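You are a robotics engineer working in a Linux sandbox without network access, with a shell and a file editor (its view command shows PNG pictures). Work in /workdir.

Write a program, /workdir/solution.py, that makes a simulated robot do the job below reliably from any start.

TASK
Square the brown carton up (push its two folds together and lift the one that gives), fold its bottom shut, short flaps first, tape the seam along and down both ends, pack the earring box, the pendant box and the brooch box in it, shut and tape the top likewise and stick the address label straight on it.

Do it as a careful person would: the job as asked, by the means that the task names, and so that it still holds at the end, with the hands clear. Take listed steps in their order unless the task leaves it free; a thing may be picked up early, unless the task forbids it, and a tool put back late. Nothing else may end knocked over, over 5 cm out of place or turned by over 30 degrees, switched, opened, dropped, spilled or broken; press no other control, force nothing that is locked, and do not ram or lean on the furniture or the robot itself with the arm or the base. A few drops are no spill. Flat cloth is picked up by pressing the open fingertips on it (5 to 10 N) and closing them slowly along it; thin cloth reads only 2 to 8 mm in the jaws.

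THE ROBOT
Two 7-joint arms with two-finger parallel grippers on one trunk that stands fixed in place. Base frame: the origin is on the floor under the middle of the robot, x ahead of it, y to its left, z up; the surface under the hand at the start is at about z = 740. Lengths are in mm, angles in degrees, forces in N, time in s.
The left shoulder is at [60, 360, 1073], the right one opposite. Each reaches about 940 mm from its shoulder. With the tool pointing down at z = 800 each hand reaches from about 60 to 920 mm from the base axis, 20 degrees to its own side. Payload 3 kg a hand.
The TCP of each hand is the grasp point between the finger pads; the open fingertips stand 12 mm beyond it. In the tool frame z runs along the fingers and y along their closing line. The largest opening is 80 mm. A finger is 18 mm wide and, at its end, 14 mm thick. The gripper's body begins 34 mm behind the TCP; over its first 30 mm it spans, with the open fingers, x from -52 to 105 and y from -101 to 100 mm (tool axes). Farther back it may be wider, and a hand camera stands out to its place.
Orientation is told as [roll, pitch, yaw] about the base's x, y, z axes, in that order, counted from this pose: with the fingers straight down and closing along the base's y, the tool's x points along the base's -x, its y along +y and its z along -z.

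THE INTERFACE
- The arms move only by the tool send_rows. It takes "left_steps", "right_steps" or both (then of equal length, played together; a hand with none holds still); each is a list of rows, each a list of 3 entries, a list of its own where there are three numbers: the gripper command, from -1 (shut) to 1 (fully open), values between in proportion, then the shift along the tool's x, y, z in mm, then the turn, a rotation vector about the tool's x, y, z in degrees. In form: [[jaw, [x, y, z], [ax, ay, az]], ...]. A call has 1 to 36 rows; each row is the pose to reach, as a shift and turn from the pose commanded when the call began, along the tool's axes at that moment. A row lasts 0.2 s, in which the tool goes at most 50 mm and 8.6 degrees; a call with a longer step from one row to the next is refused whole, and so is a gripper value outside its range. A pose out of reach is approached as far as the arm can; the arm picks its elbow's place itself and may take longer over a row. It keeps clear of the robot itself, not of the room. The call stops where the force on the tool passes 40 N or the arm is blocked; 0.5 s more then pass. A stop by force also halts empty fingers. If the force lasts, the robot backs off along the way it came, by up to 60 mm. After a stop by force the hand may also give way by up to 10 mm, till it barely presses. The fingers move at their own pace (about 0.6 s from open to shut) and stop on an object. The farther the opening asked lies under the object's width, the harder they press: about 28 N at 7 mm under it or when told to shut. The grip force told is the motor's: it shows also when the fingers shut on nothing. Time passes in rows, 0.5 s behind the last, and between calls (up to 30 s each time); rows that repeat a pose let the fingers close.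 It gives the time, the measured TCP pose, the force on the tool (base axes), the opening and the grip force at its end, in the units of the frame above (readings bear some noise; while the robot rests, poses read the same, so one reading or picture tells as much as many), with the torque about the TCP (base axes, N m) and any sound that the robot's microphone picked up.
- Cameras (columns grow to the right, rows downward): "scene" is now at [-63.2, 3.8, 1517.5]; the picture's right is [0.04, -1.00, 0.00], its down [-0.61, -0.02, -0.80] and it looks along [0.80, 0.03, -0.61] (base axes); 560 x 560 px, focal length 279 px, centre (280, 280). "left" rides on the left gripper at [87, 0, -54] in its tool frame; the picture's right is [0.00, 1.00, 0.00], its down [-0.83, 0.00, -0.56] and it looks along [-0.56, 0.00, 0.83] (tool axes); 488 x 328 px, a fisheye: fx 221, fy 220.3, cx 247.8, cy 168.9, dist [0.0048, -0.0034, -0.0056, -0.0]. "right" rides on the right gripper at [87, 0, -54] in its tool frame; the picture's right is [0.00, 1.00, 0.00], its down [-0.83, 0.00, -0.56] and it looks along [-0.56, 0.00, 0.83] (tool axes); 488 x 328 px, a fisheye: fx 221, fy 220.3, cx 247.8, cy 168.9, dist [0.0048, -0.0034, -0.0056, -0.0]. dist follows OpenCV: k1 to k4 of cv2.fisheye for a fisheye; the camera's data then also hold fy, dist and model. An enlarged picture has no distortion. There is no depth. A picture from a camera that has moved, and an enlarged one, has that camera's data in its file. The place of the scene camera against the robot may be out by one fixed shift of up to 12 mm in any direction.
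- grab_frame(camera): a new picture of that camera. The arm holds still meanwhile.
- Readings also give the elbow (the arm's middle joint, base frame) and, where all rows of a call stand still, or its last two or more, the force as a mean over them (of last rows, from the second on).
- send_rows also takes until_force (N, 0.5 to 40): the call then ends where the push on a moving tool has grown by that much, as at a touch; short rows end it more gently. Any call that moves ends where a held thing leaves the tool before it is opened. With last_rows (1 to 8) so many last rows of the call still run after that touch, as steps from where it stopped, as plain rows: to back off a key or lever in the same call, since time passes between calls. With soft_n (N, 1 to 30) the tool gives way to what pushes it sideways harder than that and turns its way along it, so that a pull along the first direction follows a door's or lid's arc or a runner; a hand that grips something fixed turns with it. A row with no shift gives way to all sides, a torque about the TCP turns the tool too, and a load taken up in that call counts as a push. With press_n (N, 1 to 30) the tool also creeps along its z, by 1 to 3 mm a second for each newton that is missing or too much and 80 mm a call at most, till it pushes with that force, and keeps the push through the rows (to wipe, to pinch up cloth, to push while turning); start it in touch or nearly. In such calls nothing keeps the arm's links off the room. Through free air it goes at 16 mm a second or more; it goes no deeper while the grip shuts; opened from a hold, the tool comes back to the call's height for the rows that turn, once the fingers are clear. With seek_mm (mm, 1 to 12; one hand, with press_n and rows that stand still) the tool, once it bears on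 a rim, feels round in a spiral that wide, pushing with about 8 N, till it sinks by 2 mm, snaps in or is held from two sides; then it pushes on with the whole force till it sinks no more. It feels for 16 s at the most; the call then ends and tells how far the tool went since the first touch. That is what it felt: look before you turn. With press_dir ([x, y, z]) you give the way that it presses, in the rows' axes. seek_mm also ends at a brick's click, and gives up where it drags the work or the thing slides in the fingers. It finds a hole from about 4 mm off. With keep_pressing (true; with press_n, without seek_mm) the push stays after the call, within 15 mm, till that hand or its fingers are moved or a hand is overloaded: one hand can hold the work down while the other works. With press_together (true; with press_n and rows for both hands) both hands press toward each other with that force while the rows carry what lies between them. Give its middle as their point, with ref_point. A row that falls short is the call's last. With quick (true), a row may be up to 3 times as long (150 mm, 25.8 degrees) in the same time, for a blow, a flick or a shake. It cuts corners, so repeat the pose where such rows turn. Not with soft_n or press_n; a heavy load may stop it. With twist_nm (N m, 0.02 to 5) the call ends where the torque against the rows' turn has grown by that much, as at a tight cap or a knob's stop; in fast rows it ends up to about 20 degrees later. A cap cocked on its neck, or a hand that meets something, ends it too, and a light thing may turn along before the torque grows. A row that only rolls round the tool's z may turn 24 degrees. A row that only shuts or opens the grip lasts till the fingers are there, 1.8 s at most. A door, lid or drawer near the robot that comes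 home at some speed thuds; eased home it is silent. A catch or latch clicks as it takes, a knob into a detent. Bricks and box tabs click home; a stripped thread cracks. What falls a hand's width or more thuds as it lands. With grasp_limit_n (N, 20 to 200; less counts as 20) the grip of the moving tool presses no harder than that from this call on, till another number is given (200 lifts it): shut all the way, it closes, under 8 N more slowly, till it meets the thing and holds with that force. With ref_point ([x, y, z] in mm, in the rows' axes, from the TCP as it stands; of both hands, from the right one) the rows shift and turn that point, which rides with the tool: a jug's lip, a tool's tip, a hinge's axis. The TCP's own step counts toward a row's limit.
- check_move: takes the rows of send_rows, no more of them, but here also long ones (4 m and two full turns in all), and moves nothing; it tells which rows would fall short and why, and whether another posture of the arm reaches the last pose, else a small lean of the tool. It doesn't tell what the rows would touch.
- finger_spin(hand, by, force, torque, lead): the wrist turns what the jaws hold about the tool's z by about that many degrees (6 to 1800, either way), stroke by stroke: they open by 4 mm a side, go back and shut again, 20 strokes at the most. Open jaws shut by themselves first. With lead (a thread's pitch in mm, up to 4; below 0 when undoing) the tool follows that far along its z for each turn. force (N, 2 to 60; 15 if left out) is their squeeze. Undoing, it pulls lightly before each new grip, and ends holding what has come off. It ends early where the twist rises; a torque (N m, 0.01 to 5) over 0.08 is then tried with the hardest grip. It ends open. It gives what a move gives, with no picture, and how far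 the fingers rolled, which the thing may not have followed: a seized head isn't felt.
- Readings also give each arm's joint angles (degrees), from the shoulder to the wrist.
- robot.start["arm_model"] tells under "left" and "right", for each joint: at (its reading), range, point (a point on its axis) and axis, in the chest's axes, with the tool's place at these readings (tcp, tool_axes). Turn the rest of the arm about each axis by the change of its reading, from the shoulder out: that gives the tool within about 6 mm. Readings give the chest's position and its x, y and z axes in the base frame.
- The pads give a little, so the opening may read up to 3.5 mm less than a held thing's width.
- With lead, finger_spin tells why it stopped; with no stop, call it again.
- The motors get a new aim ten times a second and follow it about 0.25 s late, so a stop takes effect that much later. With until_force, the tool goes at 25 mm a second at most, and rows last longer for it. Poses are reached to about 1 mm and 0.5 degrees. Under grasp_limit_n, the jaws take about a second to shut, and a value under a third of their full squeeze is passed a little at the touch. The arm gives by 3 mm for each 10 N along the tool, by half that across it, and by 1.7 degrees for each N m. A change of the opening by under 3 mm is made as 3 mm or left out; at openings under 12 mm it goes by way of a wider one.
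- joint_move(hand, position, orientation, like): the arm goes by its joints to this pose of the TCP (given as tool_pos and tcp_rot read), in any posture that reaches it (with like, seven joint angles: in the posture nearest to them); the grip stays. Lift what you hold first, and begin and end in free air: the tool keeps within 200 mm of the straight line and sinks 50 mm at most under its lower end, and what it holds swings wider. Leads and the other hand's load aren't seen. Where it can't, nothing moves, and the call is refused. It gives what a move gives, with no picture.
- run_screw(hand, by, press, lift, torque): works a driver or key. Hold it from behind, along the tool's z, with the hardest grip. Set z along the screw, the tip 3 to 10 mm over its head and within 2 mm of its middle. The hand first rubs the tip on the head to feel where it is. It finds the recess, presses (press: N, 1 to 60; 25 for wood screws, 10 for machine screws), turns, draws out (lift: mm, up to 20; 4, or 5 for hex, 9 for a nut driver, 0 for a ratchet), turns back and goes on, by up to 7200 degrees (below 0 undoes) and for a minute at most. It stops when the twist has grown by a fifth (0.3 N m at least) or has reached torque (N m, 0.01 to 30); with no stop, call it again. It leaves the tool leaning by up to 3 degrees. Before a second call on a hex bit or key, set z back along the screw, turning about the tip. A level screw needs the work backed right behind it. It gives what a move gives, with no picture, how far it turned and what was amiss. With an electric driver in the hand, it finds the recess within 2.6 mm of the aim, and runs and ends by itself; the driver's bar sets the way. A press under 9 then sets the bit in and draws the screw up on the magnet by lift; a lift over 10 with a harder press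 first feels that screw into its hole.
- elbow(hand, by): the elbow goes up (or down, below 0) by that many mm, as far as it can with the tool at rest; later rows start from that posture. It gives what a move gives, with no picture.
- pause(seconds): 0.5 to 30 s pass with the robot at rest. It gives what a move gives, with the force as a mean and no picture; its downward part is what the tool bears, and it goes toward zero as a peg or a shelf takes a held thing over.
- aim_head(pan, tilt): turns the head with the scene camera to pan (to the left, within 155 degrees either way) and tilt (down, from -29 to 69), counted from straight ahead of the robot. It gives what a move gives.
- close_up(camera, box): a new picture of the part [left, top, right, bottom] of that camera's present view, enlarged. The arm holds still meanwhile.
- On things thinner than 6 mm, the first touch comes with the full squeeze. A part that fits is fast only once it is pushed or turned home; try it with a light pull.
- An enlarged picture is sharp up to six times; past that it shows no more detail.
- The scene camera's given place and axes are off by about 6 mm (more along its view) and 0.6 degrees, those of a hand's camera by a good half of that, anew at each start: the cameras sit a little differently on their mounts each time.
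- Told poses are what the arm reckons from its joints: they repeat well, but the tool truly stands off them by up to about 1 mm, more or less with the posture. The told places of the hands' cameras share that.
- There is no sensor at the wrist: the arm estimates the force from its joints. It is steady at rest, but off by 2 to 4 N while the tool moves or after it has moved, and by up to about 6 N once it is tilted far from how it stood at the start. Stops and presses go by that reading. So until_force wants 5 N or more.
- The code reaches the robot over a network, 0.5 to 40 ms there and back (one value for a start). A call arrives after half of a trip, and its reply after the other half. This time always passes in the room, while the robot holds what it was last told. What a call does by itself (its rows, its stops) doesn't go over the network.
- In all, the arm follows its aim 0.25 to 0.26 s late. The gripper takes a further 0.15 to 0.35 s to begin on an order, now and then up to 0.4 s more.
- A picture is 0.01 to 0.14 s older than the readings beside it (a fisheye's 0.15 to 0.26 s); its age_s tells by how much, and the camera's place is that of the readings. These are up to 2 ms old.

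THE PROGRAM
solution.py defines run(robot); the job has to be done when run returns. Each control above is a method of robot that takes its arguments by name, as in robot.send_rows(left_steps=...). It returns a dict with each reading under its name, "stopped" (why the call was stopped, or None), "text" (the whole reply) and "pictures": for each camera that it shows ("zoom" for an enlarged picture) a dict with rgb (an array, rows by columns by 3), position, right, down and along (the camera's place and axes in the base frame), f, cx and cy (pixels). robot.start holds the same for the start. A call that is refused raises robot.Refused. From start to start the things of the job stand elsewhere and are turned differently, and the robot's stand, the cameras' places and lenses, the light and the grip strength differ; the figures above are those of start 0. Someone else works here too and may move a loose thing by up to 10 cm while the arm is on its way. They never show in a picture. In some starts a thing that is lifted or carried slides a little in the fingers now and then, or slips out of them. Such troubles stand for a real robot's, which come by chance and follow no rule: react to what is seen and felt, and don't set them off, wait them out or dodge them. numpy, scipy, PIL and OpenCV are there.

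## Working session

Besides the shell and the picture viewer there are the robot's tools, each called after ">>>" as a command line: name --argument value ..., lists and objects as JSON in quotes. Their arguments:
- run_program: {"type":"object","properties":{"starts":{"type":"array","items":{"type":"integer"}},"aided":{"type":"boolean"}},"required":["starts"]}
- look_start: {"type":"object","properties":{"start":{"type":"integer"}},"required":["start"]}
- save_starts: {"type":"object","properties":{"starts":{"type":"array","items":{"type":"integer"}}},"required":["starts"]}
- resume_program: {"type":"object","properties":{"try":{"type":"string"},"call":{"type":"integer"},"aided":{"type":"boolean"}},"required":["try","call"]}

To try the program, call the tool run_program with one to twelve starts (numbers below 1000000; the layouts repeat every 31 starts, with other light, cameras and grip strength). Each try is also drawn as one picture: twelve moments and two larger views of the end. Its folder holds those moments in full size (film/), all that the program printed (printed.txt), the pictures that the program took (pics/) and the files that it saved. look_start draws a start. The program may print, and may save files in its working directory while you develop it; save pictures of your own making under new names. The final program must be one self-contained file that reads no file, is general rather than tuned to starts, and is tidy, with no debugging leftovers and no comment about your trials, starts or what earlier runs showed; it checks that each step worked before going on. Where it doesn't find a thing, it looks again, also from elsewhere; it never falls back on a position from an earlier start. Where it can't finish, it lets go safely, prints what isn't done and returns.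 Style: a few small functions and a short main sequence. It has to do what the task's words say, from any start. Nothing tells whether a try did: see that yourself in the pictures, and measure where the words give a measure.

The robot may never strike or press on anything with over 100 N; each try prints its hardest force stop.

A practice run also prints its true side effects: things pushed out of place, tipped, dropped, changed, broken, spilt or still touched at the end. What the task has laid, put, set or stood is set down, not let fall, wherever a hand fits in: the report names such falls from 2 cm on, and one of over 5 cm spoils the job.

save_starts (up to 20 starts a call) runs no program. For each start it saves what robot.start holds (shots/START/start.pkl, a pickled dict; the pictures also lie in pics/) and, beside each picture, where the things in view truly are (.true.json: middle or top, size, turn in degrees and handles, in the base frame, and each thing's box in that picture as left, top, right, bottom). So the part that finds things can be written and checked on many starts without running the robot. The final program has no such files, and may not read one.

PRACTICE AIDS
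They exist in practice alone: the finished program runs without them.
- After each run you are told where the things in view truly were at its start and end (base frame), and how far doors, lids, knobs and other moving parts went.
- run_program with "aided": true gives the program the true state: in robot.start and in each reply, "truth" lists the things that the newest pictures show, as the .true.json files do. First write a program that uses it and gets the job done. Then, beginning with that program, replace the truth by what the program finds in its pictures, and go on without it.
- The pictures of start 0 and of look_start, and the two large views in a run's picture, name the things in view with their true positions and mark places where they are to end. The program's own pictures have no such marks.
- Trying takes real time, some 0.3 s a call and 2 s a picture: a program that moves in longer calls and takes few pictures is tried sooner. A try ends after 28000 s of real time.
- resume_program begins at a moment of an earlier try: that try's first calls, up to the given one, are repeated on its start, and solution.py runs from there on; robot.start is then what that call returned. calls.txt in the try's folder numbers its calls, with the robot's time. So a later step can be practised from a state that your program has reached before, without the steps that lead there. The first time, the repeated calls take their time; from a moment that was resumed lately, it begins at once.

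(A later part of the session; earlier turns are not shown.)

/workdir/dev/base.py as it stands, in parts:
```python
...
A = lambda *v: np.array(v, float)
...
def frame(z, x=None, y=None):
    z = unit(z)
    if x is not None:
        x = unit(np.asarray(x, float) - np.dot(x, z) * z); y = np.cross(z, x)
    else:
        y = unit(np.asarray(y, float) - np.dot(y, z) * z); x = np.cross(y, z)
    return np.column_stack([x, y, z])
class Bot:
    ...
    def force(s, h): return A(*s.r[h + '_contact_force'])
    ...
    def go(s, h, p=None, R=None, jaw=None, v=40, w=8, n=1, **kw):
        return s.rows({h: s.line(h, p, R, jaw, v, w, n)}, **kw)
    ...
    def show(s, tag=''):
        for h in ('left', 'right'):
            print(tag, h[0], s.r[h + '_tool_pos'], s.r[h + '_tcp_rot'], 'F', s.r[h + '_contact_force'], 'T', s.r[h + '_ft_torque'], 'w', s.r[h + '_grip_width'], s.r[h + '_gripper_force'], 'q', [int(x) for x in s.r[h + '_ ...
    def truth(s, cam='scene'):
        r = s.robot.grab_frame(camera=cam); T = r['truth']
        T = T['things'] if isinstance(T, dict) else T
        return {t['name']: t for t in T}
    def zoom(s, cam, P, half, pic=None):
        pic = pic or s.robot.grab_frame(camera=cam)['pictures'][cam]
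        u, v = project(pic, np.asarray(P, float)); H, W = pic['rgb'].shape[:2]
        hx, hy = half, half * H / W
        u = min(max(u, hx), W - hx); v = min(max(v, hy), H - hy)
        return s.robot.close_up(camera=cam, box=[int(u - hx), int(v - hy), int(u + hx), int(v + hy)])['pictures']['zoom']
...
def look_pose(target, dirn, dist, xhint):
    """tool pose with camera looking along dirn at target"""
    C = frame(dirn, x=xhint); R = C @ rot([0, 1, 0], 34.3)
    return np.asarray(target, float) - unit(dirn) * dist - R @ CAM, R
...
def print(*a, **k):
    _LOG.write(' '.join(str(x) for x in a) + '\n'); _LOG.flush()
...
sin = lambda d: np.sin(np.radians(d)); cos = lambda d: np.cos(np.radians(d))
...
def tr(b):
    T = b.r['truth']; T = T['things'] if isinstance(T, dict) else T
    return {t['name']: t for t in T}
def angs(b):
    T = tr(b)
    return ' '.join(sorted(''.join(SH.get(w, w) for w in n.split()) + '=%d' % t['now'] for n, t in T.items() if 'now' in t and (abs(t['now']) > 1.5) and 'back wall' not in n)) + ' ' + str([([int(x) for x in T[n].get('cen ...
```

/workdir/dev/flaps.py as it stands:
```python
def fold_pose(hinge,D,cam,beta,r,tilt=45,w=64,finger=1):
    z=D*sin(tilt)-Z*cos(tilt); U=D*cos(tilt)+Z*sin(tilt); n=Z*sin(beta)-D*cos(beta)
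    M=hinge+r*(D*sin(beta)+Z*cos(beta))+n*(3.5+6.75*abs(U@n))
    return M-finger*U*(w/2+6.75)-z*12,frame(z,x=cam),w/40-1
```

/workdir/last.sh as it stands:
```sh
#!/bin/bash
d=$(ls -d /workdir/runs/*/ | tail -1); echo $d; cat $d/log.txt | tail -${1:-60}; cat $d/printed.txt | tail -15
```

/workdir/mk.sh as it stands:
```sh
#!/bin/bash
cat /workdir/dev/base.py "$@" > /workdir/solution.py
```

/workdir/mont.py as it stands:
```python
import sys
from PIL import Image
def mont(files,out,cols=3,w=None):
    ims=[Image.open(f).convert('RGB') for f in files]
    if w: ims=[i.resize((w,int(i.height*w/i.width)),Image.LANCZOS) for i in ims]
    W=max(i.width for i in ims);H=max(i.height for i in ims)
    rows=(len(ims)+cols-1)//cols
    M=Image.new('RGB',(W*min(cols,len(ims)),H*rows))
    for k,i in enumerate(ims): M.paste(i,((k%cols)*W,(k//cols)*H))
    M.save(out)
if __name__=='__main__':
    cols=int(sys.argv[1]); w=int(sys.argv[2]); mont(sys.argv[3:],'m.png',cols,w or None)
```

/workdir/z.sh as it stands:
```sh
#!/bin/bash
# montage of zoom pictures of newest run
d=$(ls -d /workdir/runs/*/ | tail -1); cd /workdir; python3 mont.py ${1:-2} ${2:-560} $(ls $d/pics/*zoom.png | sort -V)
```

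```bash
cd /workdir && ./last.sh | cut -c1-250; ./z.sh; tail -1 $(ls -d runs/*/ | tail -1)calls.txt
```

```text
/workdir/runs/026_start21/
 l [554.8, -182.3, 930.5] [-0.2, -0.1, 0.3] F [-3.7, 0.9, 18.2] T [0.13, -0.11, -0.04] w 40.4 0.6 q [40, 41, 10, 78, -7, 60, 51]
 r [729.1, -383.4, 1100.5] [99.0, 89.5, 7.0] F [-1.3, 0.3, -1.4] T [-0.2, -0.15, -0.23] w 22.0 42.8 q [-36, 39, 20, 83, 70, 98, 58]
 l [554.7, -181.8, 930.6] [-0.2, -0.1, 0.3] F [-5.6, 1.3, 19.2] T [0.1, -0.25, 0.0] w 40.4 0.2 q [40, 41, 10, 78, -7, 60, 51]
 r [850.1, -334.0, 1071.2] [-88.9, 80.3, 179.1] F [-0.1, 0.6, -2.8] T [0.05, -0.37, -0.12] w 22.0 42.7 q [-19, 76, 22, 24, 66, 98, 90]
 l [554.9, -182.4, 930.5] [-0.2, -0.1, 0.3] F [-4.1, 0.5, 17.5] T [0.11, -0.22, -0.02] w 40.4 0.6 q [40, 41, 10, 78, -7, 60, 51]
 r [865.6, -188.7, 1034.8] [-90.1, 75.3, 177.8] F [1.0, -0.5, -3.6] T [-0.08, -0.15, 0.02] w 22.0 42.7 q [-12, 72, 29, 39, 63, 82, 87]
130 [ 850.6 -187.2 1035.7] F [ 0.3 -0.1 -2.3] T [0.02, -0.19, 0.15] w 22.0 | L [-4.2  0.8 17.9] [633.0, -256.0, 866.0] [] []
126 [ 847.2 -187.8 1035.8] F [ 0.5 -0.5 -2.3] T [0.02, -0.3, 0.16] w 22.0 | L [-4.3  0.6 18.1] [633.0, -256.0, 866.0] [] []
122 [ 843.  -187.8 1035.9] F [ 1.5 -0.1 -2.3] T [0.0, -0.35, 0.06] w 22.0 | L [-4.3  0.5 17.8] [633.0, -256.0, 866.0] [] []
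118 [ 839.5 -187.3 1036.1] F [ 5.3 -0.4 -2.3] T [-0.11, -1.02, -0.05] w 22.0 | L [-4.4  0.7 17.8] [633.0, -256.0, 866.0] [] []
114 [ 836.4 -187.6 1036.4] F [ 7.7 -0.4 -1.8] T [-0.07, -1.38, -0.08] w 22.0 | L [-4.8  0.9 18.1] [633.0, -256.0, 866.0] [] []
-40 [ 837.9 -187.5 1046. ] F [ 5.2 -0.8 -2.8] T [-0.14, -1.1, -0.16] w 22.0 | L [-5.   0.6 18.3] [633.0, -256.0, 866.0] ['heard: rip'] []
-25 [ 837.7 -187.5 1060.2] F [ 4.2 -0.7 -2.9] T [-0.09, -1.0, -0.18] w 22.0 | L [-5.   0.4 18.1] [633.0, -256.0, 866.0] ['heard: rip'] []
-10 [ 838. -188. 1076.] F [ 4.  -1.5 -3.3] T [-0.04, -0.9, -0.14] w 22.0 | L [-5.   0.8 18.1] [633.0, -256.0, 866.0] ['heard: rip'] []
0 [ 838.  -187.8 1085.9] F [ 4.  -0.7 -2.1] T [-0.22, -0.96, -0.23] w 22.0 | L [-5.2  0.7 18.2] [633.0, -256.0, 866.0] [] []
('arc', 20) [ 825.6 -187.2 1093. ] F [ 5.4 -0.3 -1.6] T [0.17, -1.1, -0.18] w 22.0 | L [-4.9  0.7 18.2] [633.0, -256.0, 866.0] [] []
('arc', 45) [ 808.6 -186.3 1102.4] F [ 3.9 -0.9  0.7] T [0.15, -0.76, -0.36] w 22.0 | L [-4.9  0.9 18.2] [633.0, -256.0, 866.0] ['heard: rip'] []
('arc', 70) [ 792.1 -185.7 1107.4] F [ 2.5 -0.2 -2.6] T [0.24, -0.34, -0.07] w 22.0 | L [-4.8  0.8 17.9] [633.0, -256.0, 866.0] [] []
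('arc', 90) [ 778.7 -185.2 1111.9] F [ 0.7 -0.2 -2.4] T [0.23, -0.33, -0.27] w 22.0 | L [-4.9  0.4 18.3] [633.0, -256.0, 866.0] [] []
100 [ 764.8 -184.4 1115.9] F [ 1.2 -0.7  7.3] T [0.19, -0.2, -0.13] w 22.0 | L [-3.9  0.1 17.5] [633.0, -256.0, 866.0] [] []
80 [ 744.6 -183.1 1115.9] F [0.9 0.7 7.9] T [0.15, -0.16, -0.02] w 22.0 | L [-4.2  0.6 17.9] [633.0, -256.0, 866.0] ['heard: rip'] []
60 [ 725.  -182.6 1115.8] F [ 1.  -0.4  8.1] T [-0.03, -0.18, 0.01] w 22.0 | L [-4.3  0.3 17.7] [633.0, -256.0, 866.0] ['heard: rip'] []
40 [ 706.  -182.2 1116.1] F [ 0.6 -0.8  8.2] T [0.02, 0.0, -0.08] w 22.0 | L [-4.2  0.3 17.5] [633.0, -256.0, 866.0] ['heard: rip'] []
t: 268.4
left_tool_pos: [554.9, -182.2, 930.5]
left_tcp_rot: [-0.2, -0.1, 0.3]
left_contact_force: [-4.2, 0.3, 17.5]
left_ft_torque: [0.12, -0.3, 0.04]
left_grip_width: 40.4
left_gripper_force: 0.2
left_joint angles: [40.3, 41.9, 10.0, 78.1, -7.6, 60.5, 51.8]
left_elbow: [258.0, 174.1, 1253.9]
right_tool_pos: [706.0, -182.2, 1116.1]
right_tcp_rot: [86.5, 87.1, -5.5]
right_contact_force: [0.6, -0.8, 8.2]
right_ft_torque: [0.02, 0.0, -0.08]
right_grip_width: 22.0
right_gripper_force: 42.8
right_joint angles: [-31.2, 29.1, 34.8, 101.0, 77.8, 78.9, 52.4]
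right_elbow: [265.8, -429.9, 1316.2]
right joints allow a turn about the tool's z of: [60.0, -260.0]
chest position: [-0.6, 0.1, 1073.1]
chest axes: [[1.0, 0.0, 0.0005], [0.0, 1.0, -0.0001], [-0.0005, 0.0001, 1.0]]
head pan, tilt: [7.2, 37.1]
heard: rip
stops so far: 5, the hardest at 53 N
200 268.4 s close_up
```

View /workdir/m.png

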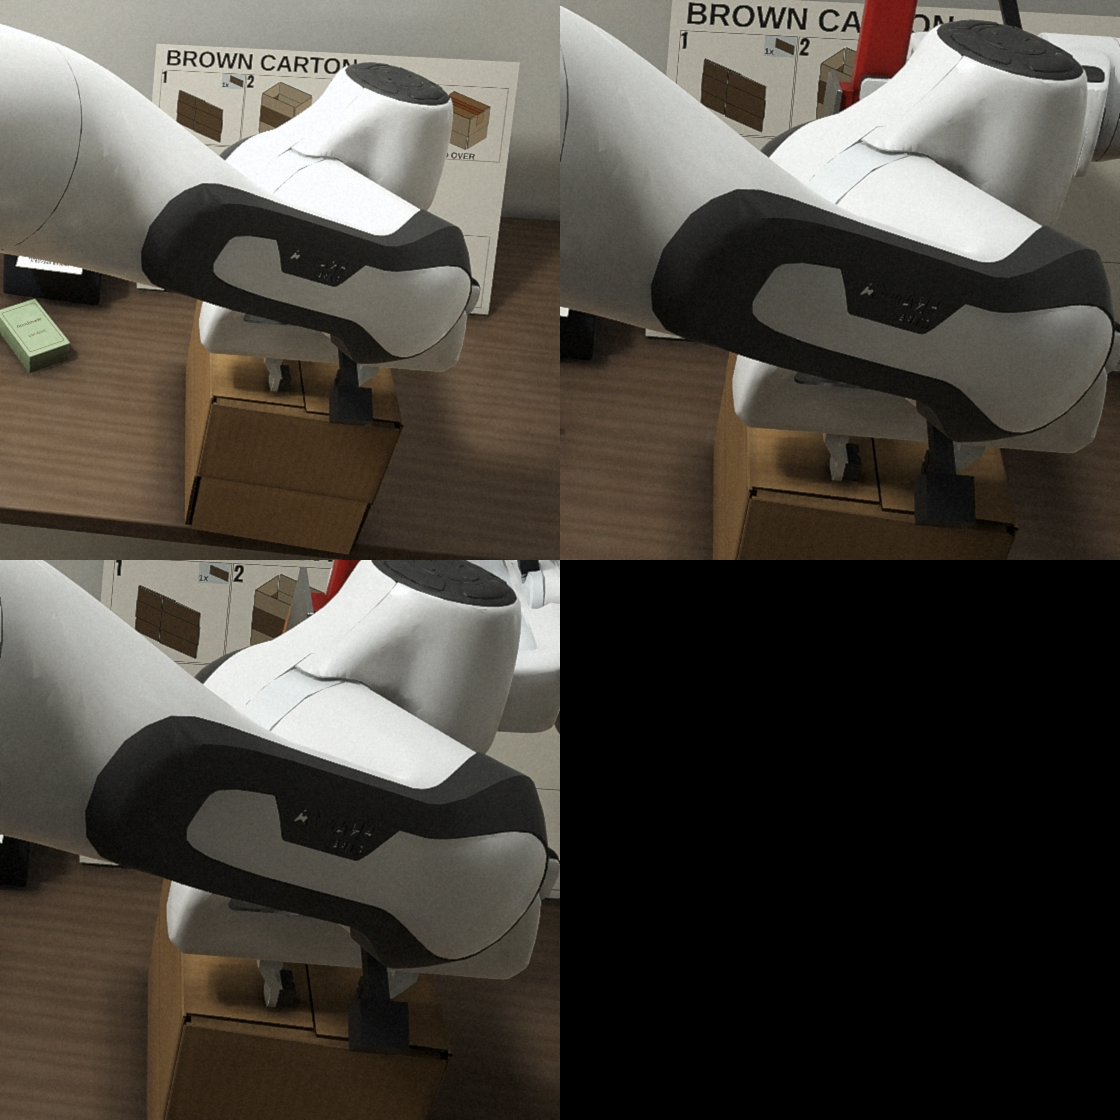

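```bash
cd /workdir && cat > dev/gun.py <<'E'
def gunpose(roller,T,tilt,gu=-182):
    u=-Z*cos(tilt)-T*sin(tilt); a=np.cross(Z,T)
    w=np.cross(a,u)
    R=frame(-a,x=-u); return roller+u*gu+w*36,R
def rep(b,tag):
    T=tr(b); g=T.get('red tape gun',{})
    print(tag,A(*b.r['right_tool_pos']),'F',b.force('right'),'T',b.r['right_ft_torque'],'w',b.r['right_grip_width'],'| L',b.force('left'),angs(b),[l for l in b.r['text'].split('\n') if 'heard' in l],[n for n in T if 'tape' in n and 'gun' not in n])
E
cat > dev/e15.py <<'E'
def run(robot):
    b=Bot(robot)
    O=A(638.5,-179.5,919); X=A(cos(-2),sin(-2),0); Y=np.cross(Z,X)
    def G(x,z,t,y=0): return gunpose(O+X*x+Z*z+Y*y,-X,t)
    b.cmd['right']=G(40,9,3); b.truth()
    b.go('left',b.cmd['left'][0]+Z*30,v=6); rep(b,'left up')
    b.go('left',b.cmd['left'][0]+Y*200+Z*30); b.go('left',*look_pose(O,A(0,-1,-.8),260,Y)); b.truth(); rep(b,'left away')
    b.zoom('scene',O+X*60,50); b.zoom('left',O,120)
    for x in (10,-30,-70,-100):
        b.go('right',*G(x,9,15),v=6); rep(b,x)
    b.zoom('scene',O+X*60,50); b.zoom('left',O,120)
E
./mk.sh dev/flaps.py dev/vis0.py dev/gun.py dev/e15.py
```

```text
(no output)
```

>>> resume_program --try "runs/026_start21" --call 200 --aided true

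```text
start 21: the program ran to its end; ended at 285 s after 17 calls; force stops 0; side effects: tape gun is still touched; picture: runs/027_start21/film.png
truly, at the start (base frame, mm): brown carton middle [643.0, -160.0, 742.0], turned -92.0 degrees; earring box middle [590.0, 136.0, 755.0], turned 4.0 degrees; brown carton inside top [598.0, -158.0, 818.0], turned -92.0 degrees; pendant box middle [768.0, 72.0, 754.0], turned -57.0 degrees; brooch box middle [768.0, 191.0, 756.0], turned -169.0 degrees; address label middle [873.0, 54.0, 815.0], turned -94.0 degrees; brown carton back bottom flap middle [548.0, -306.0, 751.0], turned to 0.0 degrees (shut 90.0, open 0.0); brown carton back wall middle [637.0, -310.0, 751.0], turned to 178.0 degrees (shut 90.0, open 0.0); brown carton front bottom flap middle [554.0, -156.0, 742.0], turned to 0.0 degrees (shut 90.0, open 0.0); brown carton left bottom flap middle [559.0, -121.0, 748.0], turned to 0.0 degrees (shut 90.0, open 0.0); brown carton left wall middle [644.0, -125.0, 748.0], turned to 2.0 degrees (shut 90.0, open 0.0); brown carton back top flap middle [725.0, -313.0, 751.0], turned to 0.0 degrees (shut 90.0, open 0.0); brown carton front top flap middle [731.0, -164.0, 742.0], turned to 0.0 degrees (shut 90.0, open 0.0); brown carton left top flap middle [729.0, -128.0, 748.0], turned to 0.0 degrees (shut 90.0, open 0.0); label feeder middle [899.0, 52.0, 777.0], turned -94.0 degrees
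truly, at the end (base frame, mm): brown carton middle [633.0, -255.0, 867.0], turned -2.0 degrees; earring box middle [590.0, 136.0, 755.0], turned 4.0 degrees; brown carton inside top [636.0, -179.0, 911.0], turned -2.0 degrees; pendant box middle [768.0, 72.0, 754.0], turned -57.0 degrees; brooch box middle [768.0, 191.0, 756.0], turned -169.0 degrees; address label middle [873.0, 54.0, 815.0], turned -94.0 degrees; red tape gun middle [555.0, -178.0, 1080.0], turned 0.0 degrees; brown carton back bottom flap middle [642.0, -140.0, 917.0], turned to 90.3 degrees (shut 90.0, open 0.0); brown carton back wall middle [644.0, -102.0, 867.0], turned to 91.9 degrees (shut 90.0, open 0.0); brown carton left bottom flap middle [564.0, -177.0, 913.0], turned to 90.2 degrees (shut 90.0, open 0.0); brown carton right bottom flap middle [712.0, -180.0, 914.0], turned to 90.3 degrees (shut 90.0, open 0.0); brown carton front bottom flap middle [634.0, -217.0, 917.0], turned to 90.3 degrees (shut 90.0, open 0.0); brown carton left wall middle [526.0, -174.0, 866.0], turned to 88.1 degrees (shut 90.0, open 0.0); brown carton right wall middle [750.0, -183.0, 867.0], turned to 88.1 degrees (shut 90.0, open 0.0); brown carton back top flap middle [644.0, -102.0, 778.0], turned to 0.9 degrees (shut 90.0, open 0.0); brown carton left top flap middle [527.0, -174.0, 781.0], turned to 0.0 degrees (shut 90.0, open 0.0)
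truly, parts that move: brown carton back bottom flap turns from 90 (shut) to 0 (open) degrees: 0 at the start, 0 to 90.3 on the way, 90.3 at the end; brown carton back wall turns from 90 (shut) to 0 (open) degrees: 178 at the start, 91.8 to 178 on the way, 91.9 at the end; brown carton front bottom flap turns from 90 (shut) to 0 (open) degrees: 0 at the start, 0 to 90.4 on the way, 90.3 at the end; brown carton left bottom flap turns from 90 (shut) to 0 (open) degrees: 0 at the start, 0 to 90.2 on the way, 90.2 at the end; brown carton left wall turns from 90 (shut) to 0 (open) degrees: 2 at the start, 2 to 88.2 on the way, 88.1 at the end; brown carton back top flap turns from 90 (shut) to 0 (open) degrees: 0 at the start, 0 to 1.2 on the way, 0.9 at the end; brown carton front top flap turns from 90 (shut) to 0 (open) degrees: 0 at the start, 0 to 1.1 on the way, 0.1 at the end; brown carton left top flap turns from 90 (shut) to 0 (open) degrees: 0 at the start, 0 to 0 on the way, 0 at the end
```

```bash
cd /workdir && ./last.sh | cut -c1-250; ./z.sh; tail -1 $(ls -d runs/*/ | tail -1)calls.txt
```

```text
/workdir/runs/027_start21/
FAR left [  0.    2.4 -11.6] ['left_grip_width: 40.4', 'left_gripper_force: 0.0', 'right_grip_width: 22.0', 'right_gripper_force: 42.9', 'stops so far: 5, the hardest at 53 N']
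left up [ 705.5 -181.8 1115.9] F [ 0.8 -0.1  9.3] T [0.18, 0.04, -0.05] w 22.0 | L [-1.1  0.2 -2.4] Bb=90 Fb=90 Lb=90 Lw=88 Rb=90 [([633, -255, 866], -2.0, 90)] [] []
FAR left [  0.1   0.4 -10.8] ['left_grip_width: 40.4', 'left_gripper_force: 0.0', 'right_grip_width: 22.0', 'right_gripper_force: 43.1', 'stops so far: 5, the hardest at 53 N']
FAR left [  0.7   0.2 -11.2] ['left_grip_width: 40.4', 'left_gripper_force: 0.0', 'right_grip_width: 22.0', 'right_gripper_force: 43.1', 'stops so far: 5, the hardest at 53 N']
left away [ 705.4 -182.1 1115.8] F [-0.3  0.2  9.9] T [-0.02, -0.04, -0.03] w 22.0 | L [-1.3  0.7 -1.1] Bb=90 Fb=90 Lb=90 Lw=88 Rb=90 Rw=88 [([633, -255, 866], -2.0, 90)] [] []
10 [ 636.8 -179.3 1116.3] F [ 0.3 -0.1  8.3] T [-0.06, -0.45, -0.07] w 22.0 | L [-0.5  0.8 -1.4] Bb=90 Fb=90 Lb=90 Lw=88 Rb=90 Rw=88 [([633, -255, 866], -2.0, 90)] ['heard: rip, rip'] []
-30 [ 596.8 -178.2 1116.4] F [1.7 0.4 7.6] T [-0.11, -0.33, 0.09] w 22.0 | L [-0.5  1.1 -1.5] Bb=90 Fb=90 Lb=90 Lw=88 Rb=90 Rw=88 [([633, -255, 866], -2.0, 90)] ['heard: rip'] []
-70 [ 556.6 -176.9 1116.2] F [0.7 0.6 8.3] T [0.12, -0.3, 0.05] w 22.0 | L [-0.1  0.8 -1.7] Bb=90 Fb=90 Lb=90 Lw=88 Rb=90 Rw=88 [([633, -255, 866], -2.0, 90)] ['heard: rip'] []
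-100 [ 527.  -175.8 1116.2] F [ 1.  -0.2  8.8] T [0.03, -0.57, -0.02] w 22.0 | L [-0.2  0.9 -1.9] Bb=90 Fb=90 Lb=90 Lw=88 Rb=90 Rw=88 [([633, -255, 867], -2.0, 90)] ['heard: rip'] []
217 285.1 s close_up
```

View /workdir/m.png

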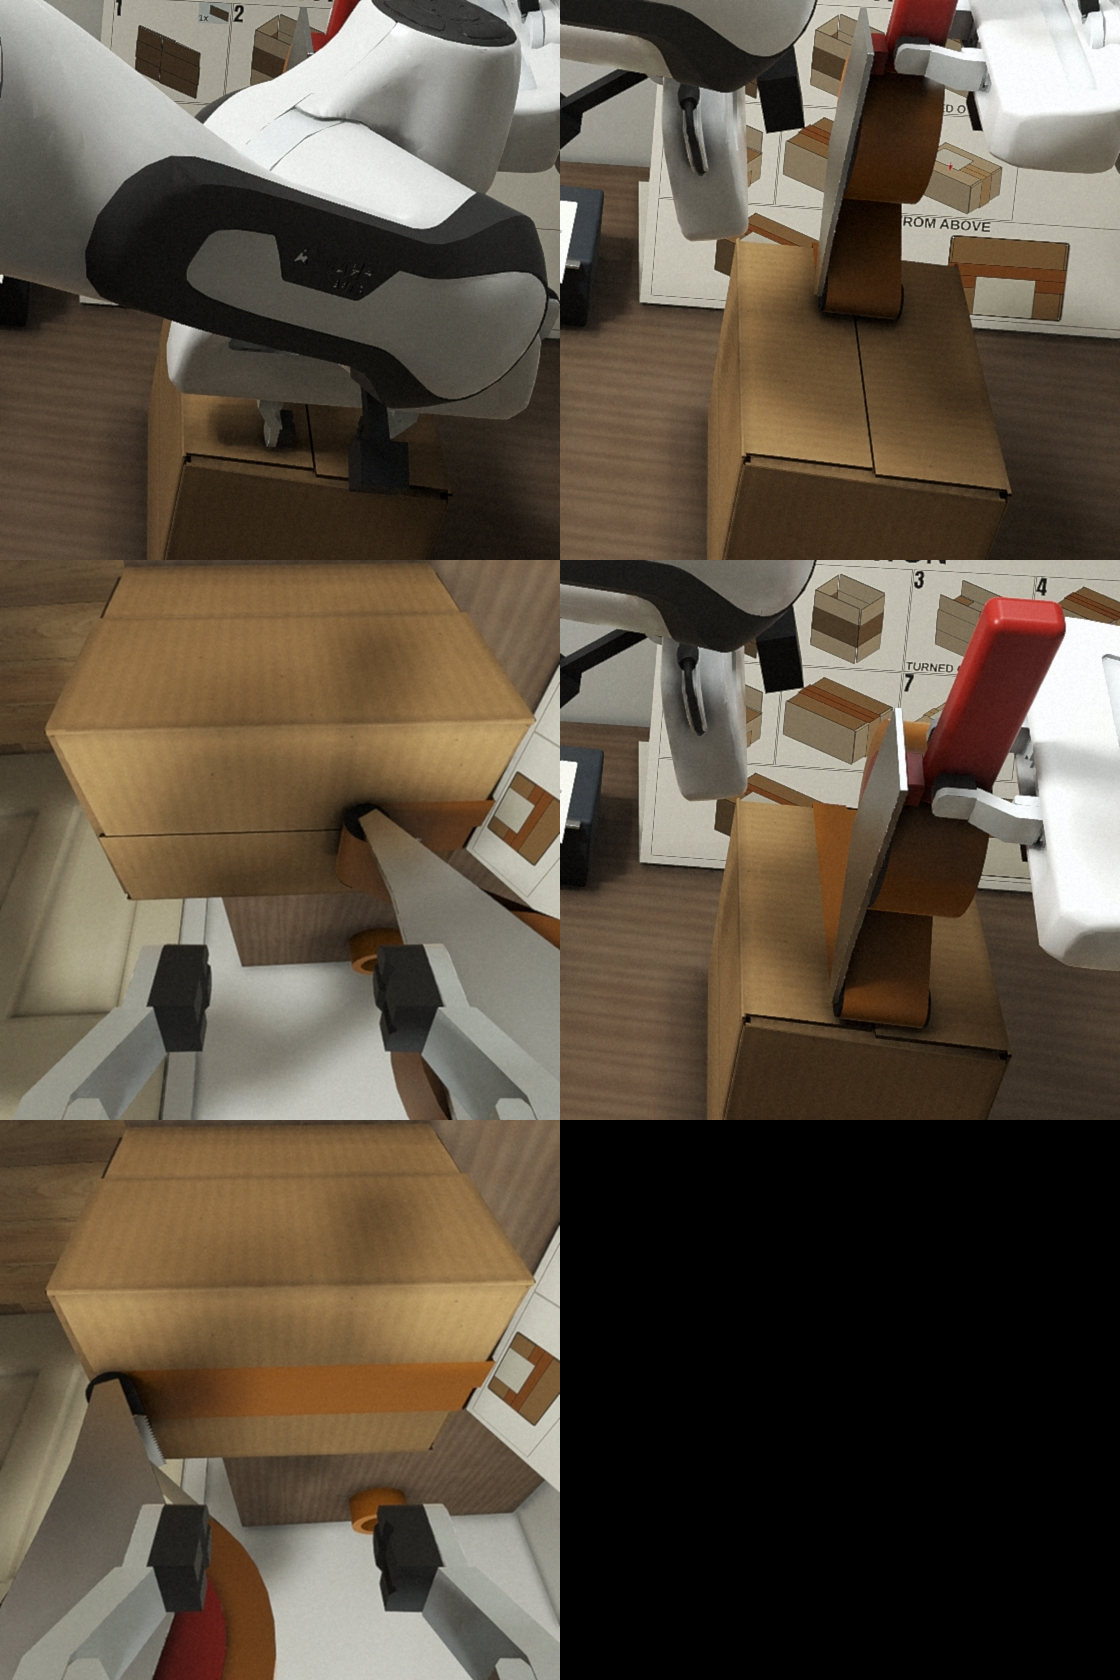

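```bash
cd /workdir && cat > dev/e16.py <<'E'
def run(robot):
    b=Bot(robot)
    O=A(638.5,-178.5,919); X=A(cos(-2),sin(-2),0); Y=np.cross(Z,X)
    def G(x,z,t,y=0): return gunpose(O+X*x+Z*z+Y*y,-X,t)
    b.cmd['right']=G(-100,9,15,-1); b.truth()
    b.go('right',*G(-105,9,45),w=5); rep(b,'tilt')
    RL=frame(-Y*sin(30)-Z*cos(30),x=Y); tip=O+X*30+Y*45
    pl=tip-RL@A(-9,0,12)
    b.go('left',pl+Z*50,RL,jaw=1); b.go('left',pl+Z*5,v=15); b.go('left',pl-Z*6,v=4); rep(b,'hold'); b.show()
    for a,t in ((0,50),(20,55),(45,62),(70,70),(90,75)):
        r=np.interp(a,[0,90],[9,9])
        b.go('right',*G(-113.5-r*sin(a),r*cos(a),t),v=3,w=3); rep(b,('arc',a))
    for z in (-15,-35,-55):
        b.go('right',*G(-113.5-9,z,75),v=4); rep(b,z)
    b.show()
    b.zoom('scene',O-X*110,50)
    for t in (65,55,45,40,35,30):
        b.go('right',*G(-113.5-11,-55,t),w=3); rep(b,('tilt',t))
    b.zoom('scene',O-X*110,50)
    for x in (15,20,30,45):
        b.go('right',*G(-113.5-x,-55,30),v=3); rep(b,('away',x))
    b.zoom('scene',O-X*110,50)
    b.go('right',*G(-113.5-60,-55,30,-120),v=20); rep(b,('side',x))
    b.zoom('scene',O-X*110,50)
E
./mk.sh dev/flaps.py dev/vis0.py dev/gun.py dev/e16.py
```

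```text
(no output)
```

>>> resume_program --try "runs/027_start21" --call 217 --aided true

```text
start 21: the program ran to its end; ended at 320 s after 32 calls; force stops 1, the hardest at 45 N; side effects: carton back bottom is still touched; tape gun is still touched; picture: runs/028_start21/film.png
truly, at the start (base frame, mm): brown carton middle [643.0, -160.0, 742.0], turned -92.0 degrees; earring box middle [590.0, 136.0, 755.0], turned 4.0 degrees; brown carton inside top [598.0, -158.0, 818.0], turned -92.0 degrees; pendant box middle [768.0, 72.0, 754.0], turned -57.0 degrees; brooch box middle [768.0, 191.0, 756.0], turned -169.0 degrees; address label middle [873.0, 54.0, 815.0], turned -94.0 degrees; brown carton back bottom flap middle [548.0, -306.0, 751.0], turned to 0.0 degrees (shut 90.0, open 0.0); brown carton back wall middle [637.0, -310.0, 751.0], turned to 178.0 degrees (shut 90.0, open 0.0); brown carton front bottom flap middle [554.0, -156.0, 742.0], turned to 0.0 degrees (shut 90.0, open 0.0); brown carton left bottom flap middle [559.0, -121.0, 748.0], turned to 0.0 degrees (shut 90.0, open 0.0); brown carton left wall middle [644.0, -125.0, 748.0], turned to 2.0 degrees (shut 90.0, open 0.0); brown carton back top flap middle [725.0, -313.0, 751.0], turned to 0.0 degrees (shut 90.0, open 0.0); brown carton front top flap middle [731.0, -164.0, 742.0], turned to 0.0 degrees (shut 90.0, open 0.0); brown carton left top flap middle [729.0, -128.0, 748.0], turned to 0.0 degrees (shut 90.0, open 0.0); label feeder middle [899.0, 52.0, 777.0], turned -94.0 degrees
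truly, at the end (base frame, mm): brown carton middle [680.0, -248.0, 866.0], turned 8.0 degrees; earring box middle [590.0, 136.0, 755.0], turned 4.0 degrees; brown carton inside top [670.0, -172.0, 911.0], turned 8.0 degrees; pendant box middle [768.0, 72.0, 754.0], turned -57.0 degrees; brooch box middle [768.0, 191.0, 756.0], turned -169.0 degrees; address label middle [873.0, 54.0, 815.0], turned -94.0 degrees; brown carton back bottom flap middle [666.0, -133.0, 917.0], turned to 90.3 degrees (shut 90.0, open 0.0); red tape gun middle [434.0, -292.0, 1016.0], turned -4.0 degrees; brown carton back wall middle [661.0, -96.0, 866.0], turned to 90.6 degrees (shut 90.0, open 0.0); brown carton front bottom flap middle [675.0, -210.0, 917.0], turned to 90.3 degrees (shut 90.0, open 0.0); brown carton left bottom flap middle [598.0, -182.0, 913.0], turned to 90.0 degrees (shut 90.0, open 0.0); brown carton right wall middle [782.0, -157.0, 866.0], turned to 89.4 degrees (shut 90.0, open 0.0); brown carton left wall middle [560.0, -186.0, 866.0], turned to 89.4 degrees (shut 90.0, open 0.0); brown carton back top flap middle [661.0, -96.0, 778.0], turned to 0.1 degrees (shut 90.0, open 0.0); brown carton front top flap middle [680.0, -247.0, 778.0], turned to 1.3 degrees (shut 90.0, open 0.0); brown carton left top flap middle [560.0, -186.0, 782.0], turned to 0.0 degrees (shut 90.0, open 0.0)
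truly, parts that move: brown carton back bottom flap turns from 90 (shut) to 0 (open) degrees: 0 at the start, 0 to 90.3 on the way, 90.3 at the end; brown carton back wall turns from 90 (shut) to 0 (open) degrees: 178 at the start, 90.5 to 178 on the way, 90.6 at the end; brown carton front bottom flap turns from 90 (shut) to 0 (open) degrees: 0 at the start, 0 to 90.4 on the way, 90.3 at the end; brown carton left bottom flap turns from 90 (shut) to 0 (open) degrees: 0 at the start, 0 to 90.3 on the way, 90 at the end; brown carton left wall turns from 90 (shut) to 0 (open) degrees: 2 at the start, 2 to 89.5 on the way, 89.4 at the end; brown carton back top flap turns from 90 (shut) to 0 (open) degrees: 0 at the start, -0.3 to 1.7 on the way, 0.1 at the end; brown carton front top flap turns from 90 (shut) to 0 (open) degrees: 0 at the start, 0 to 1.3 on the way, 1.3 at the end; brown carton left top flap turns from 90 (shut) to 0 (open) degrees: 0 at the start, 0 to 0 on the way, 0 at the end
```

```bash
cd /workdir && ./last.sh | cut -c1-250; ./z.sh 3 400; tail -1 $(ls -d runs/*/ | tail -1)calls.txt
```

```text
/workdir/runs/028_start21/
tilt [ 431.2 -172.1 1082.6] F [1.9 0.2 2.8] T [0.1, -0.66, 0.17] w 22.0 | L [ 0.2  0.1 -1.4] Bb=90 Fb=90 Lb=90 Lw=88 Rb=90 Rw=88 [([633, -255, 866], -2.0, 90)] ['heard: rip, rip'] []
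hold [ 430.1 -172.2 1082.5] F [ 1.3 -0.6  1.3] T [-0.07, -0.44, 0.06] w 22.0 | L [-5.   0.5 22.5] Bb=90 Fb=90 Lb=90 Lw=88 Rb=90 Rw=88 [([633, -256, 866], -2.0, 90)] [] []
 l [671.1, -121.6, 933.2] [0.1, -30.4, -92.1] F [-5.0, 0.5, 22.5] T [-0.24, 0.17, 0.04] w 80.0 0.0 q [12, 46, 29, 82, 8, 39, -67]
 r [430.1, -172.2, 1082.5] [89.6, 44.6, -2.4] F [1.3, -0.6, 1.3] T [-0.07, -0.44, 0.06] w 22.0 43.2 q [-39, -17, 34, 155, 93, 99, -6]
('arc', 0) [ 408.7 -170.6 1072.7] F [-0.4  0.4  0.3] T [-0.06, -0.41, -0.04] w 22.0 | L [-4.1 -0.3 22.1] Bb=90 Fb=90 Lb=90 Lw=88 Rb=90 Rw=88 [([633, -256, 866], -2.0, 90)] [] []
('arc', 20) [ 392.5 -170.3 1061.7] F [-1.5  1.5 -0.5] T [0.16, -0.2, -0.14] w 22.0 | L [-4.4 -0.2 22.7] Bb=90 Fb=90 Lb=90 Lw=88 Rb=90 Rw=88 [([633, -256, 866], -2.0, 90)] [] []
('arc', 45) [ 374.3 -170.3 1041.7] F [-1.9 -0.4 -2.9] T [0.05, -0.02, -0.19] w 22.0 | L [-4.2  0.  22.4] Bb=90 Fb=90 Lb=90 Lw=88 Rb=90 Rw=88 [([633, -256, 866], -2.0, 90)] [] []
('arc', 70) [ 357.8 -169.4 1017.8] F [-0.5  0.1 -2.1] T [0.01, -0.24, -0.01] w 22.0 | L [-4.3  0.6 22.6] Bb=90 Fb=90 Lb=90 Lw=88 Rb=90 Rw=88 [([633, -256, 866], -2.0, 90)] [] []
('arc', 90) [ 348.9 -168.6 1001.3] F [-3.8  0.4  1.3] T [-0.19, -0.49, -0.07] w 22.0 | L [-4.2  0.2 22.8] Bb=90 Fb=90 Lb=90 Lw=88 Rb=90 Rw=88 [([633, -256, 866], -2.0, 90)] [] []
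-15 [ 345.6 -167.7  987.7] F [-13.9   0.4  11.3] T [-0.28, -1.44, -0.06] w 22.4 | L [-0.3 -0.3 21.2] Bb=90 Fb=90 Lb=90 Lw=88 Rb=90 Rw=88 [([635, -256, 866], -2.0, 90)] [] []
-35 [ 344.8 -167.9  967.5] F [-17.5   0.2  10.7] T [-0.21, -1.52, -0.08] w 24.8 | L [ 5.9 -1.3 19.5] Bb=90 Fb=90 Lb=90 Lw=88 Rb=90 Rw=88 [([640, -255, 866], -1.0, 90)] [] []
-55 [ 343.9 -167.7  947.4] F [-20.5   1.8  10.3] T [-0.02, -1.86, -0.11] w 27.2 | L [ 7.4 -0.2 19.3] Bb=90 Bt=1 Fb=90 Lb=90 Lw=88 Rb=90 Rw=88 [([642, -255, 866], -1.0, 90)] [] []
 l [675.8, -119.3, 933.2] [0.3, -30.5, -91.4] F [7.4, -0.2, 19.3] T [-0.44, 0.21, 0.18] w 79.2 0.1 q [12, 47, 29, 81, 8, 39, -66]
 r [343.9, -167.7, 947.4] [89.8, 12.0, -1.6] F [-20.5, 1.8, 10.3] T [-0.02, -1.86, -0.11] w 27.2 43.1 q [-40, 1, 36, 165, 88, 89, -64]
('tilt', 65) [ 358.5 -168.1  976. ] F [-21.9  -0.1  14.7] T [-0.13, -1.73, -0.24] w 28.0 | L [11.3  0.2 18.4] Bb=90 Bt=1 Fb=90 Lb=90 Lw=89 Rw=89 [([651, -253, 866], 1.0, 90)] [] []
('tilt', 55) [ 380.2 -169.8 1001.9] F [-24.4  -1.6  19.9] T [-0.24, -2.03, -0.45] w 28.4 | L [12.9  2.6 19.1] Bb=90 Fb=90 Lb=90 Lw=89 Rw=89 [([669, -249, 866], 5.0, 90)] [] []
STOP stopped in row 3 (right hand): the force on the tool passed its limit at 45 N (the reading
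('tilt', 45) [ 385.9 -170.4 1007.5] F [-0.5 -0.4 -2.8] T [-0.02, 0.15, -0.16] w 22.4 | L [-0.1  0.1  2.3] Bb=90 Fb=90 Lb=90 Lw=89 Rw=89 [([681, -249, 866], 8.0, 90)] [] []
('tilt', 40) [ 423.6 -170.4 1027.2] F [-0.4  0.2 -3.1] T [-0.16, 0.1, -0.16] w 22.0 | L [-0.6 -0.1  3.8] Bb=90 Fb=90 Lb=90 Lw=89 Rw=89 [([680, -248, 866], 8.0, 90)] [] []
('tilt', 35) [ 439.5 -171.  1034.6] F [ 0.3 -0.5 -2.3] T [-0.29, -0.01, -0.09] w 22.0 | L [-0.5 -0.3  4.1] Bb=90 Fb=90 Lb=90 Lw=89 Rw=89 [([680, -248, 866], 8.0, 90)] [] []
('tilt', 30) [ 453.3 -171.4 1039.6] F [-0.3  1.4 -3.1] T [-0.07, -0.08, 0.03] w 22.0 | L [-1.7  0.7  4.7] Bb=90 Fb=90 Lb=90 Lw=89 Rw=89 [([680, -248, 866], 8.0, 90)] [] []
('away', 15) [ 450.1 -171.4 1040.6] F [-0.4  0.8 -3.3] T [0.11, -0.07, -0.02] w 22.0 | L [-0.8  0.   3.9] Bb=90 Fb=90 Lb=90 Lw=89 Rw=89 [([680, -248, 866], 8.0, 90)] [] []
('away', 20) [ 444.9 -171.1 1040.1] F [ 0.5  0.7 -3. ] T [0.14, -0.11, 0.0] w 22.0 | L [-0.3 -0.4  2.9] Bb=90 Fb=90 Lb=90 Lw=89 Rw=89 [([680, -248, 866], 8.0, 90)] [] []
('away', 30) [ 434.9 -170.8 1040.1] F [-0.4  0.7 -2.6] T [-0.01, 0.04, -0.1] w 22.0 | L [-0.9  0.3  4.1] Bb=90 Fb=90 Lb=90 Lw=89 Rw=89 [([680, -248, 866], 8.0, 90)] [] []
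('away', 45) [ 419.9 -170.4 1040.2] F [ 0.   1.2 -2.7] T [0.26, -0.06, -0.07] w 22.0 | L [-0.7  0.1  3.9] Bb=90 Fb=90 Lb=90 Lw=89 Rw=89 [([680, -248, 866], 8.0, 90)] [] []
('side', 45) [ 401.2 -289.4 1039.8] F [ 0.3 -0.1 -3.9] T [0.23, 0.06, -0.19] w 22.0 | L [-0.8  0.3  3.8] Bb=90 Fb=90 Lb=90 Lw=89 Rw=89 [([680, -248, 866], 8.0, 90)] ['heard: snap'] []
249 320.4 s close_up
```

View /workdir/m.png

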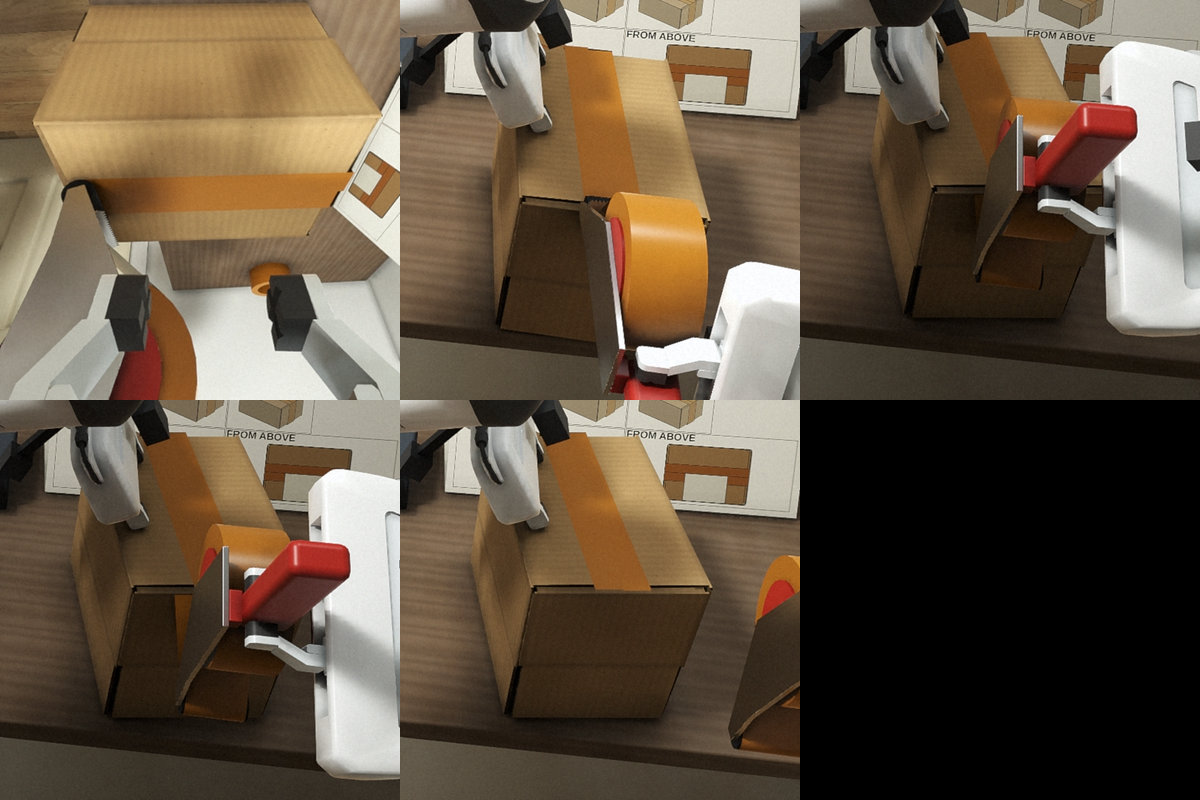

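```bash
cd /workdir && sed -n 217,224p runs/028_start21/calls.txt && cat > dev/e16.py <<'E'
def run(robot):
    b=Bot(robot)
    O=A(638.5,-178.5,919); X=A(cos(-2),sin(-2),0); Y=np.cross(Z,X)
    def G(x,z,t,y=0): return gunpose(O+X*x+Z*z+Y*y,-X,t)
    b.cmd['right']=G(-100,9,15,-1); b.truth()
    b.go('right',*G(-105,8,45),w=5); rep(b,'tilt')
    RL=frame(-Y*sin(30)-Z*cos(30),x=Y); tip=O+X*30+Y*45
    pl=tip-RL@A(-9,0,12)
    b.go('left',pl+Z*50,RL,jaw=1); b.go('left',pl+Z*5,v=15); b.go('left',pl-Z*6,v=4); rep(b,'hold')
    for x,z,t in ((-112,9,50),(-120,8,55),(-126,2,60),(-128,-6,62),(-127,-14,62),(-124,-14,62),(-121,-14,62),(-121,-30,62),(-121,-45,62),(-121,-60,62)):
        b.go('right',*G(x,z,t),v=4,w=3); rep(b,(x,z))
    b.show()
    b.zoom('scene',O-X*110,50)
    for t in (55,48,42,38,34,30):
        b.go('right',*G(-122,-60,t),w=3); rep(b,('tilt',t))
    b.zoom('scene',O-X*110,50)
    for x in (15,20,30,45):
        b.go('right',*G(-113.5-x,-60,30),v=3); rep(b,('away',x))
    b.zoom('scene',O-X*110,50)
    b.go('right',*G(-113.5-60,-55,30,-120),v=20); rep(b,('side',x))
    b.zoom('scene',O-X*110,50)
E
./mk.sh dev/flaps.py dev/vis0.py dev/gun.py dev/e16.py
```

```text
217 285.1 s close_up
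218 285.1 s grab_frame
219 286.9 s send_rows
220 288.0 s send_rows
221 289.1 s send_rows
222 290.2 s send_rows
223 292.4 s send_rows
224 294.3 s send_rows
```

>>> resume_program --try "runs/027_start21" --call 217 --aided true

```text
start 21: the program ran to its end; ended at 317 s after 34 calls; force stops 0; side effects: carton back bottom is still touched; tape gun is still touched; picture: runs/029_start21/film.png
truly, at the start (base frame, mm): brown carton middle [643.0, -160.0, 742.0], turned -92.0 degrees; earring box middle [590.0, 136.0, 755.0], turned 4.0 degrees; brown carton inside top [598.0, -158.0, 818.0], turned -92.0 degrees; pendant box middle [768.0, 72.0, 754.0], turned -57.0 degrees; brooch box middle [768.0, 191.0, 756.0], turned -169.0 degrees; address label middle [873.0, 54.0, 815.0], turned -94.0 degrees; brown carton back bottom flap middle [548.0, -306.0, 751.0], turned to 0.0 degrees (shut 90.0, open 0.0); brown carton back wall middle [637.0, -310.0, 751.0], turned to 178.0 degrees (shut 90.0, open 0.0); brown carton front bottom flap middle [554.0, -156.0, 742.0], turned to 0.0 degrees (shut 90.0, open 0.0); brown carton left bottom flap middle [559.0, -121.0, 748.0], turned to 0.0 degrees (shut 90.0, open 0.0); brown carton left wall middle [644.0, -125.0, 748.0], turned to 2.0 degrees (shut 90.0, open 0.0); brown carton back top flap middle [725.0, -313.0, 751.0], turned to 0.0 degrees (shut 90.0, open 0.0); brown carton front top flap middle [731.0, -164.0, 742.0], turned to 0.0 degrees (shut 90.0, open 0.0); brown carton left top flap middle [729.0, -128.0, 748.0], turned to 0.0 degrees (shut 90.0, open 0.0); label feeder middle [899.0, 52.0, 777.0], turned -94.0 degrees
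truly, at the end (base frame, mm): brown carton middle [639.0, -255.0, 866.0], turned -1.0 degrees; earring box middle [590.0, 136.0, 755.0], turned 4.0 degrees; brown carton inside top [641.0, -179.0, 911.0], turned -1.0 degrees; pendant box middle [768.0, 72.0, 754.0], turned -57.0 degrees; brooch box middle [768.0, 191.0, 756.0], turned -169.0 degrees; address label middle [873.0, 54.0, 815.0], turned -94.0 degrees; brown carton back bottom flap middle [646.0, -140.0, 917.0], turned to 90.3 degrees (shut 90.0, open 0.0); red tape gun middle [436.0, -294.0, 1011.0], turned -3.0 degrees; brown carton back wall middle [647.0, -102.0, 866.0], turned to 91.8 degrees (shut 90.0, open 0.0); brown carton right bottom flap middle [717.0, -179.0, 913.0], turned to 90.0 degrees (shut 90.0, open 0.0); brown carton front bottom flap middle [640.0, -217.0, 917.0], turned to 90.3 degrees (shut 90.0, open 0.0); brown carton right wall middle [755.0, -181.0, 866.0], turned to 88.2 degrees (shut 90.0, open 0.0); brown carton left bottom flap middle [569.0, -178.0, 913.0], turned to 90.0 degrees (shut 90.0, open 0.0); brown carton back top flap middle [647.0, -103.0, 778.0], turned to 1.4 degrees (shut 90.0, open 0.0); brown carton left wall middle [531.0, -176.0, 866.0], turned to 88.2 degrees (shut 90.0, open 0.0); brown carton front top flap middle [639.0, -255.0, 778.0], turned to -0.1 degrees (shut 90.0, open 0.0)
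truly, parts that move: brown carton back bottom flap turns from 90 (shut) to 0 (open) degrees: 0 at the start, 0 to 90.3 on the way, 90.3 at the end; brown carton back wall turns from 90 (shut) to 0 (open) degrees: 178 at the start, 91.8 to 178 on the way, 91.8 at the end; brown carton front bottom flap turns from 90 (shut) to 0 (open) degrees: 0 at the start, 0 to 90.3 on the way, 90.3 at the end; brown carton left bottom flap turns from 90 (shut) to 0 (open) degrees: 0 at the start, 0 to 90.2 on the way, 90 at the end; brown carton left wall turns from 90 (shut) to 0 (open) degrees: 2 at the start, 2 to 88.2 on the way, 88.2 at the end; brown carton back top flap turns from 90 (shut) to 0 (open) degrees: 0 at the start, 0 to 1.5 on the way, 1.4 at the end; brown carton front top flap turns from 90 (shut) to 0 (open) degrees: 0 at the start, -0.2 to 0 on the way, -0.1 at the end; brown carton left top flap turns from 90 (shut) to 0 (open) degrees: 0 at the start, 0 to 0 on the way, 0 at the end
```

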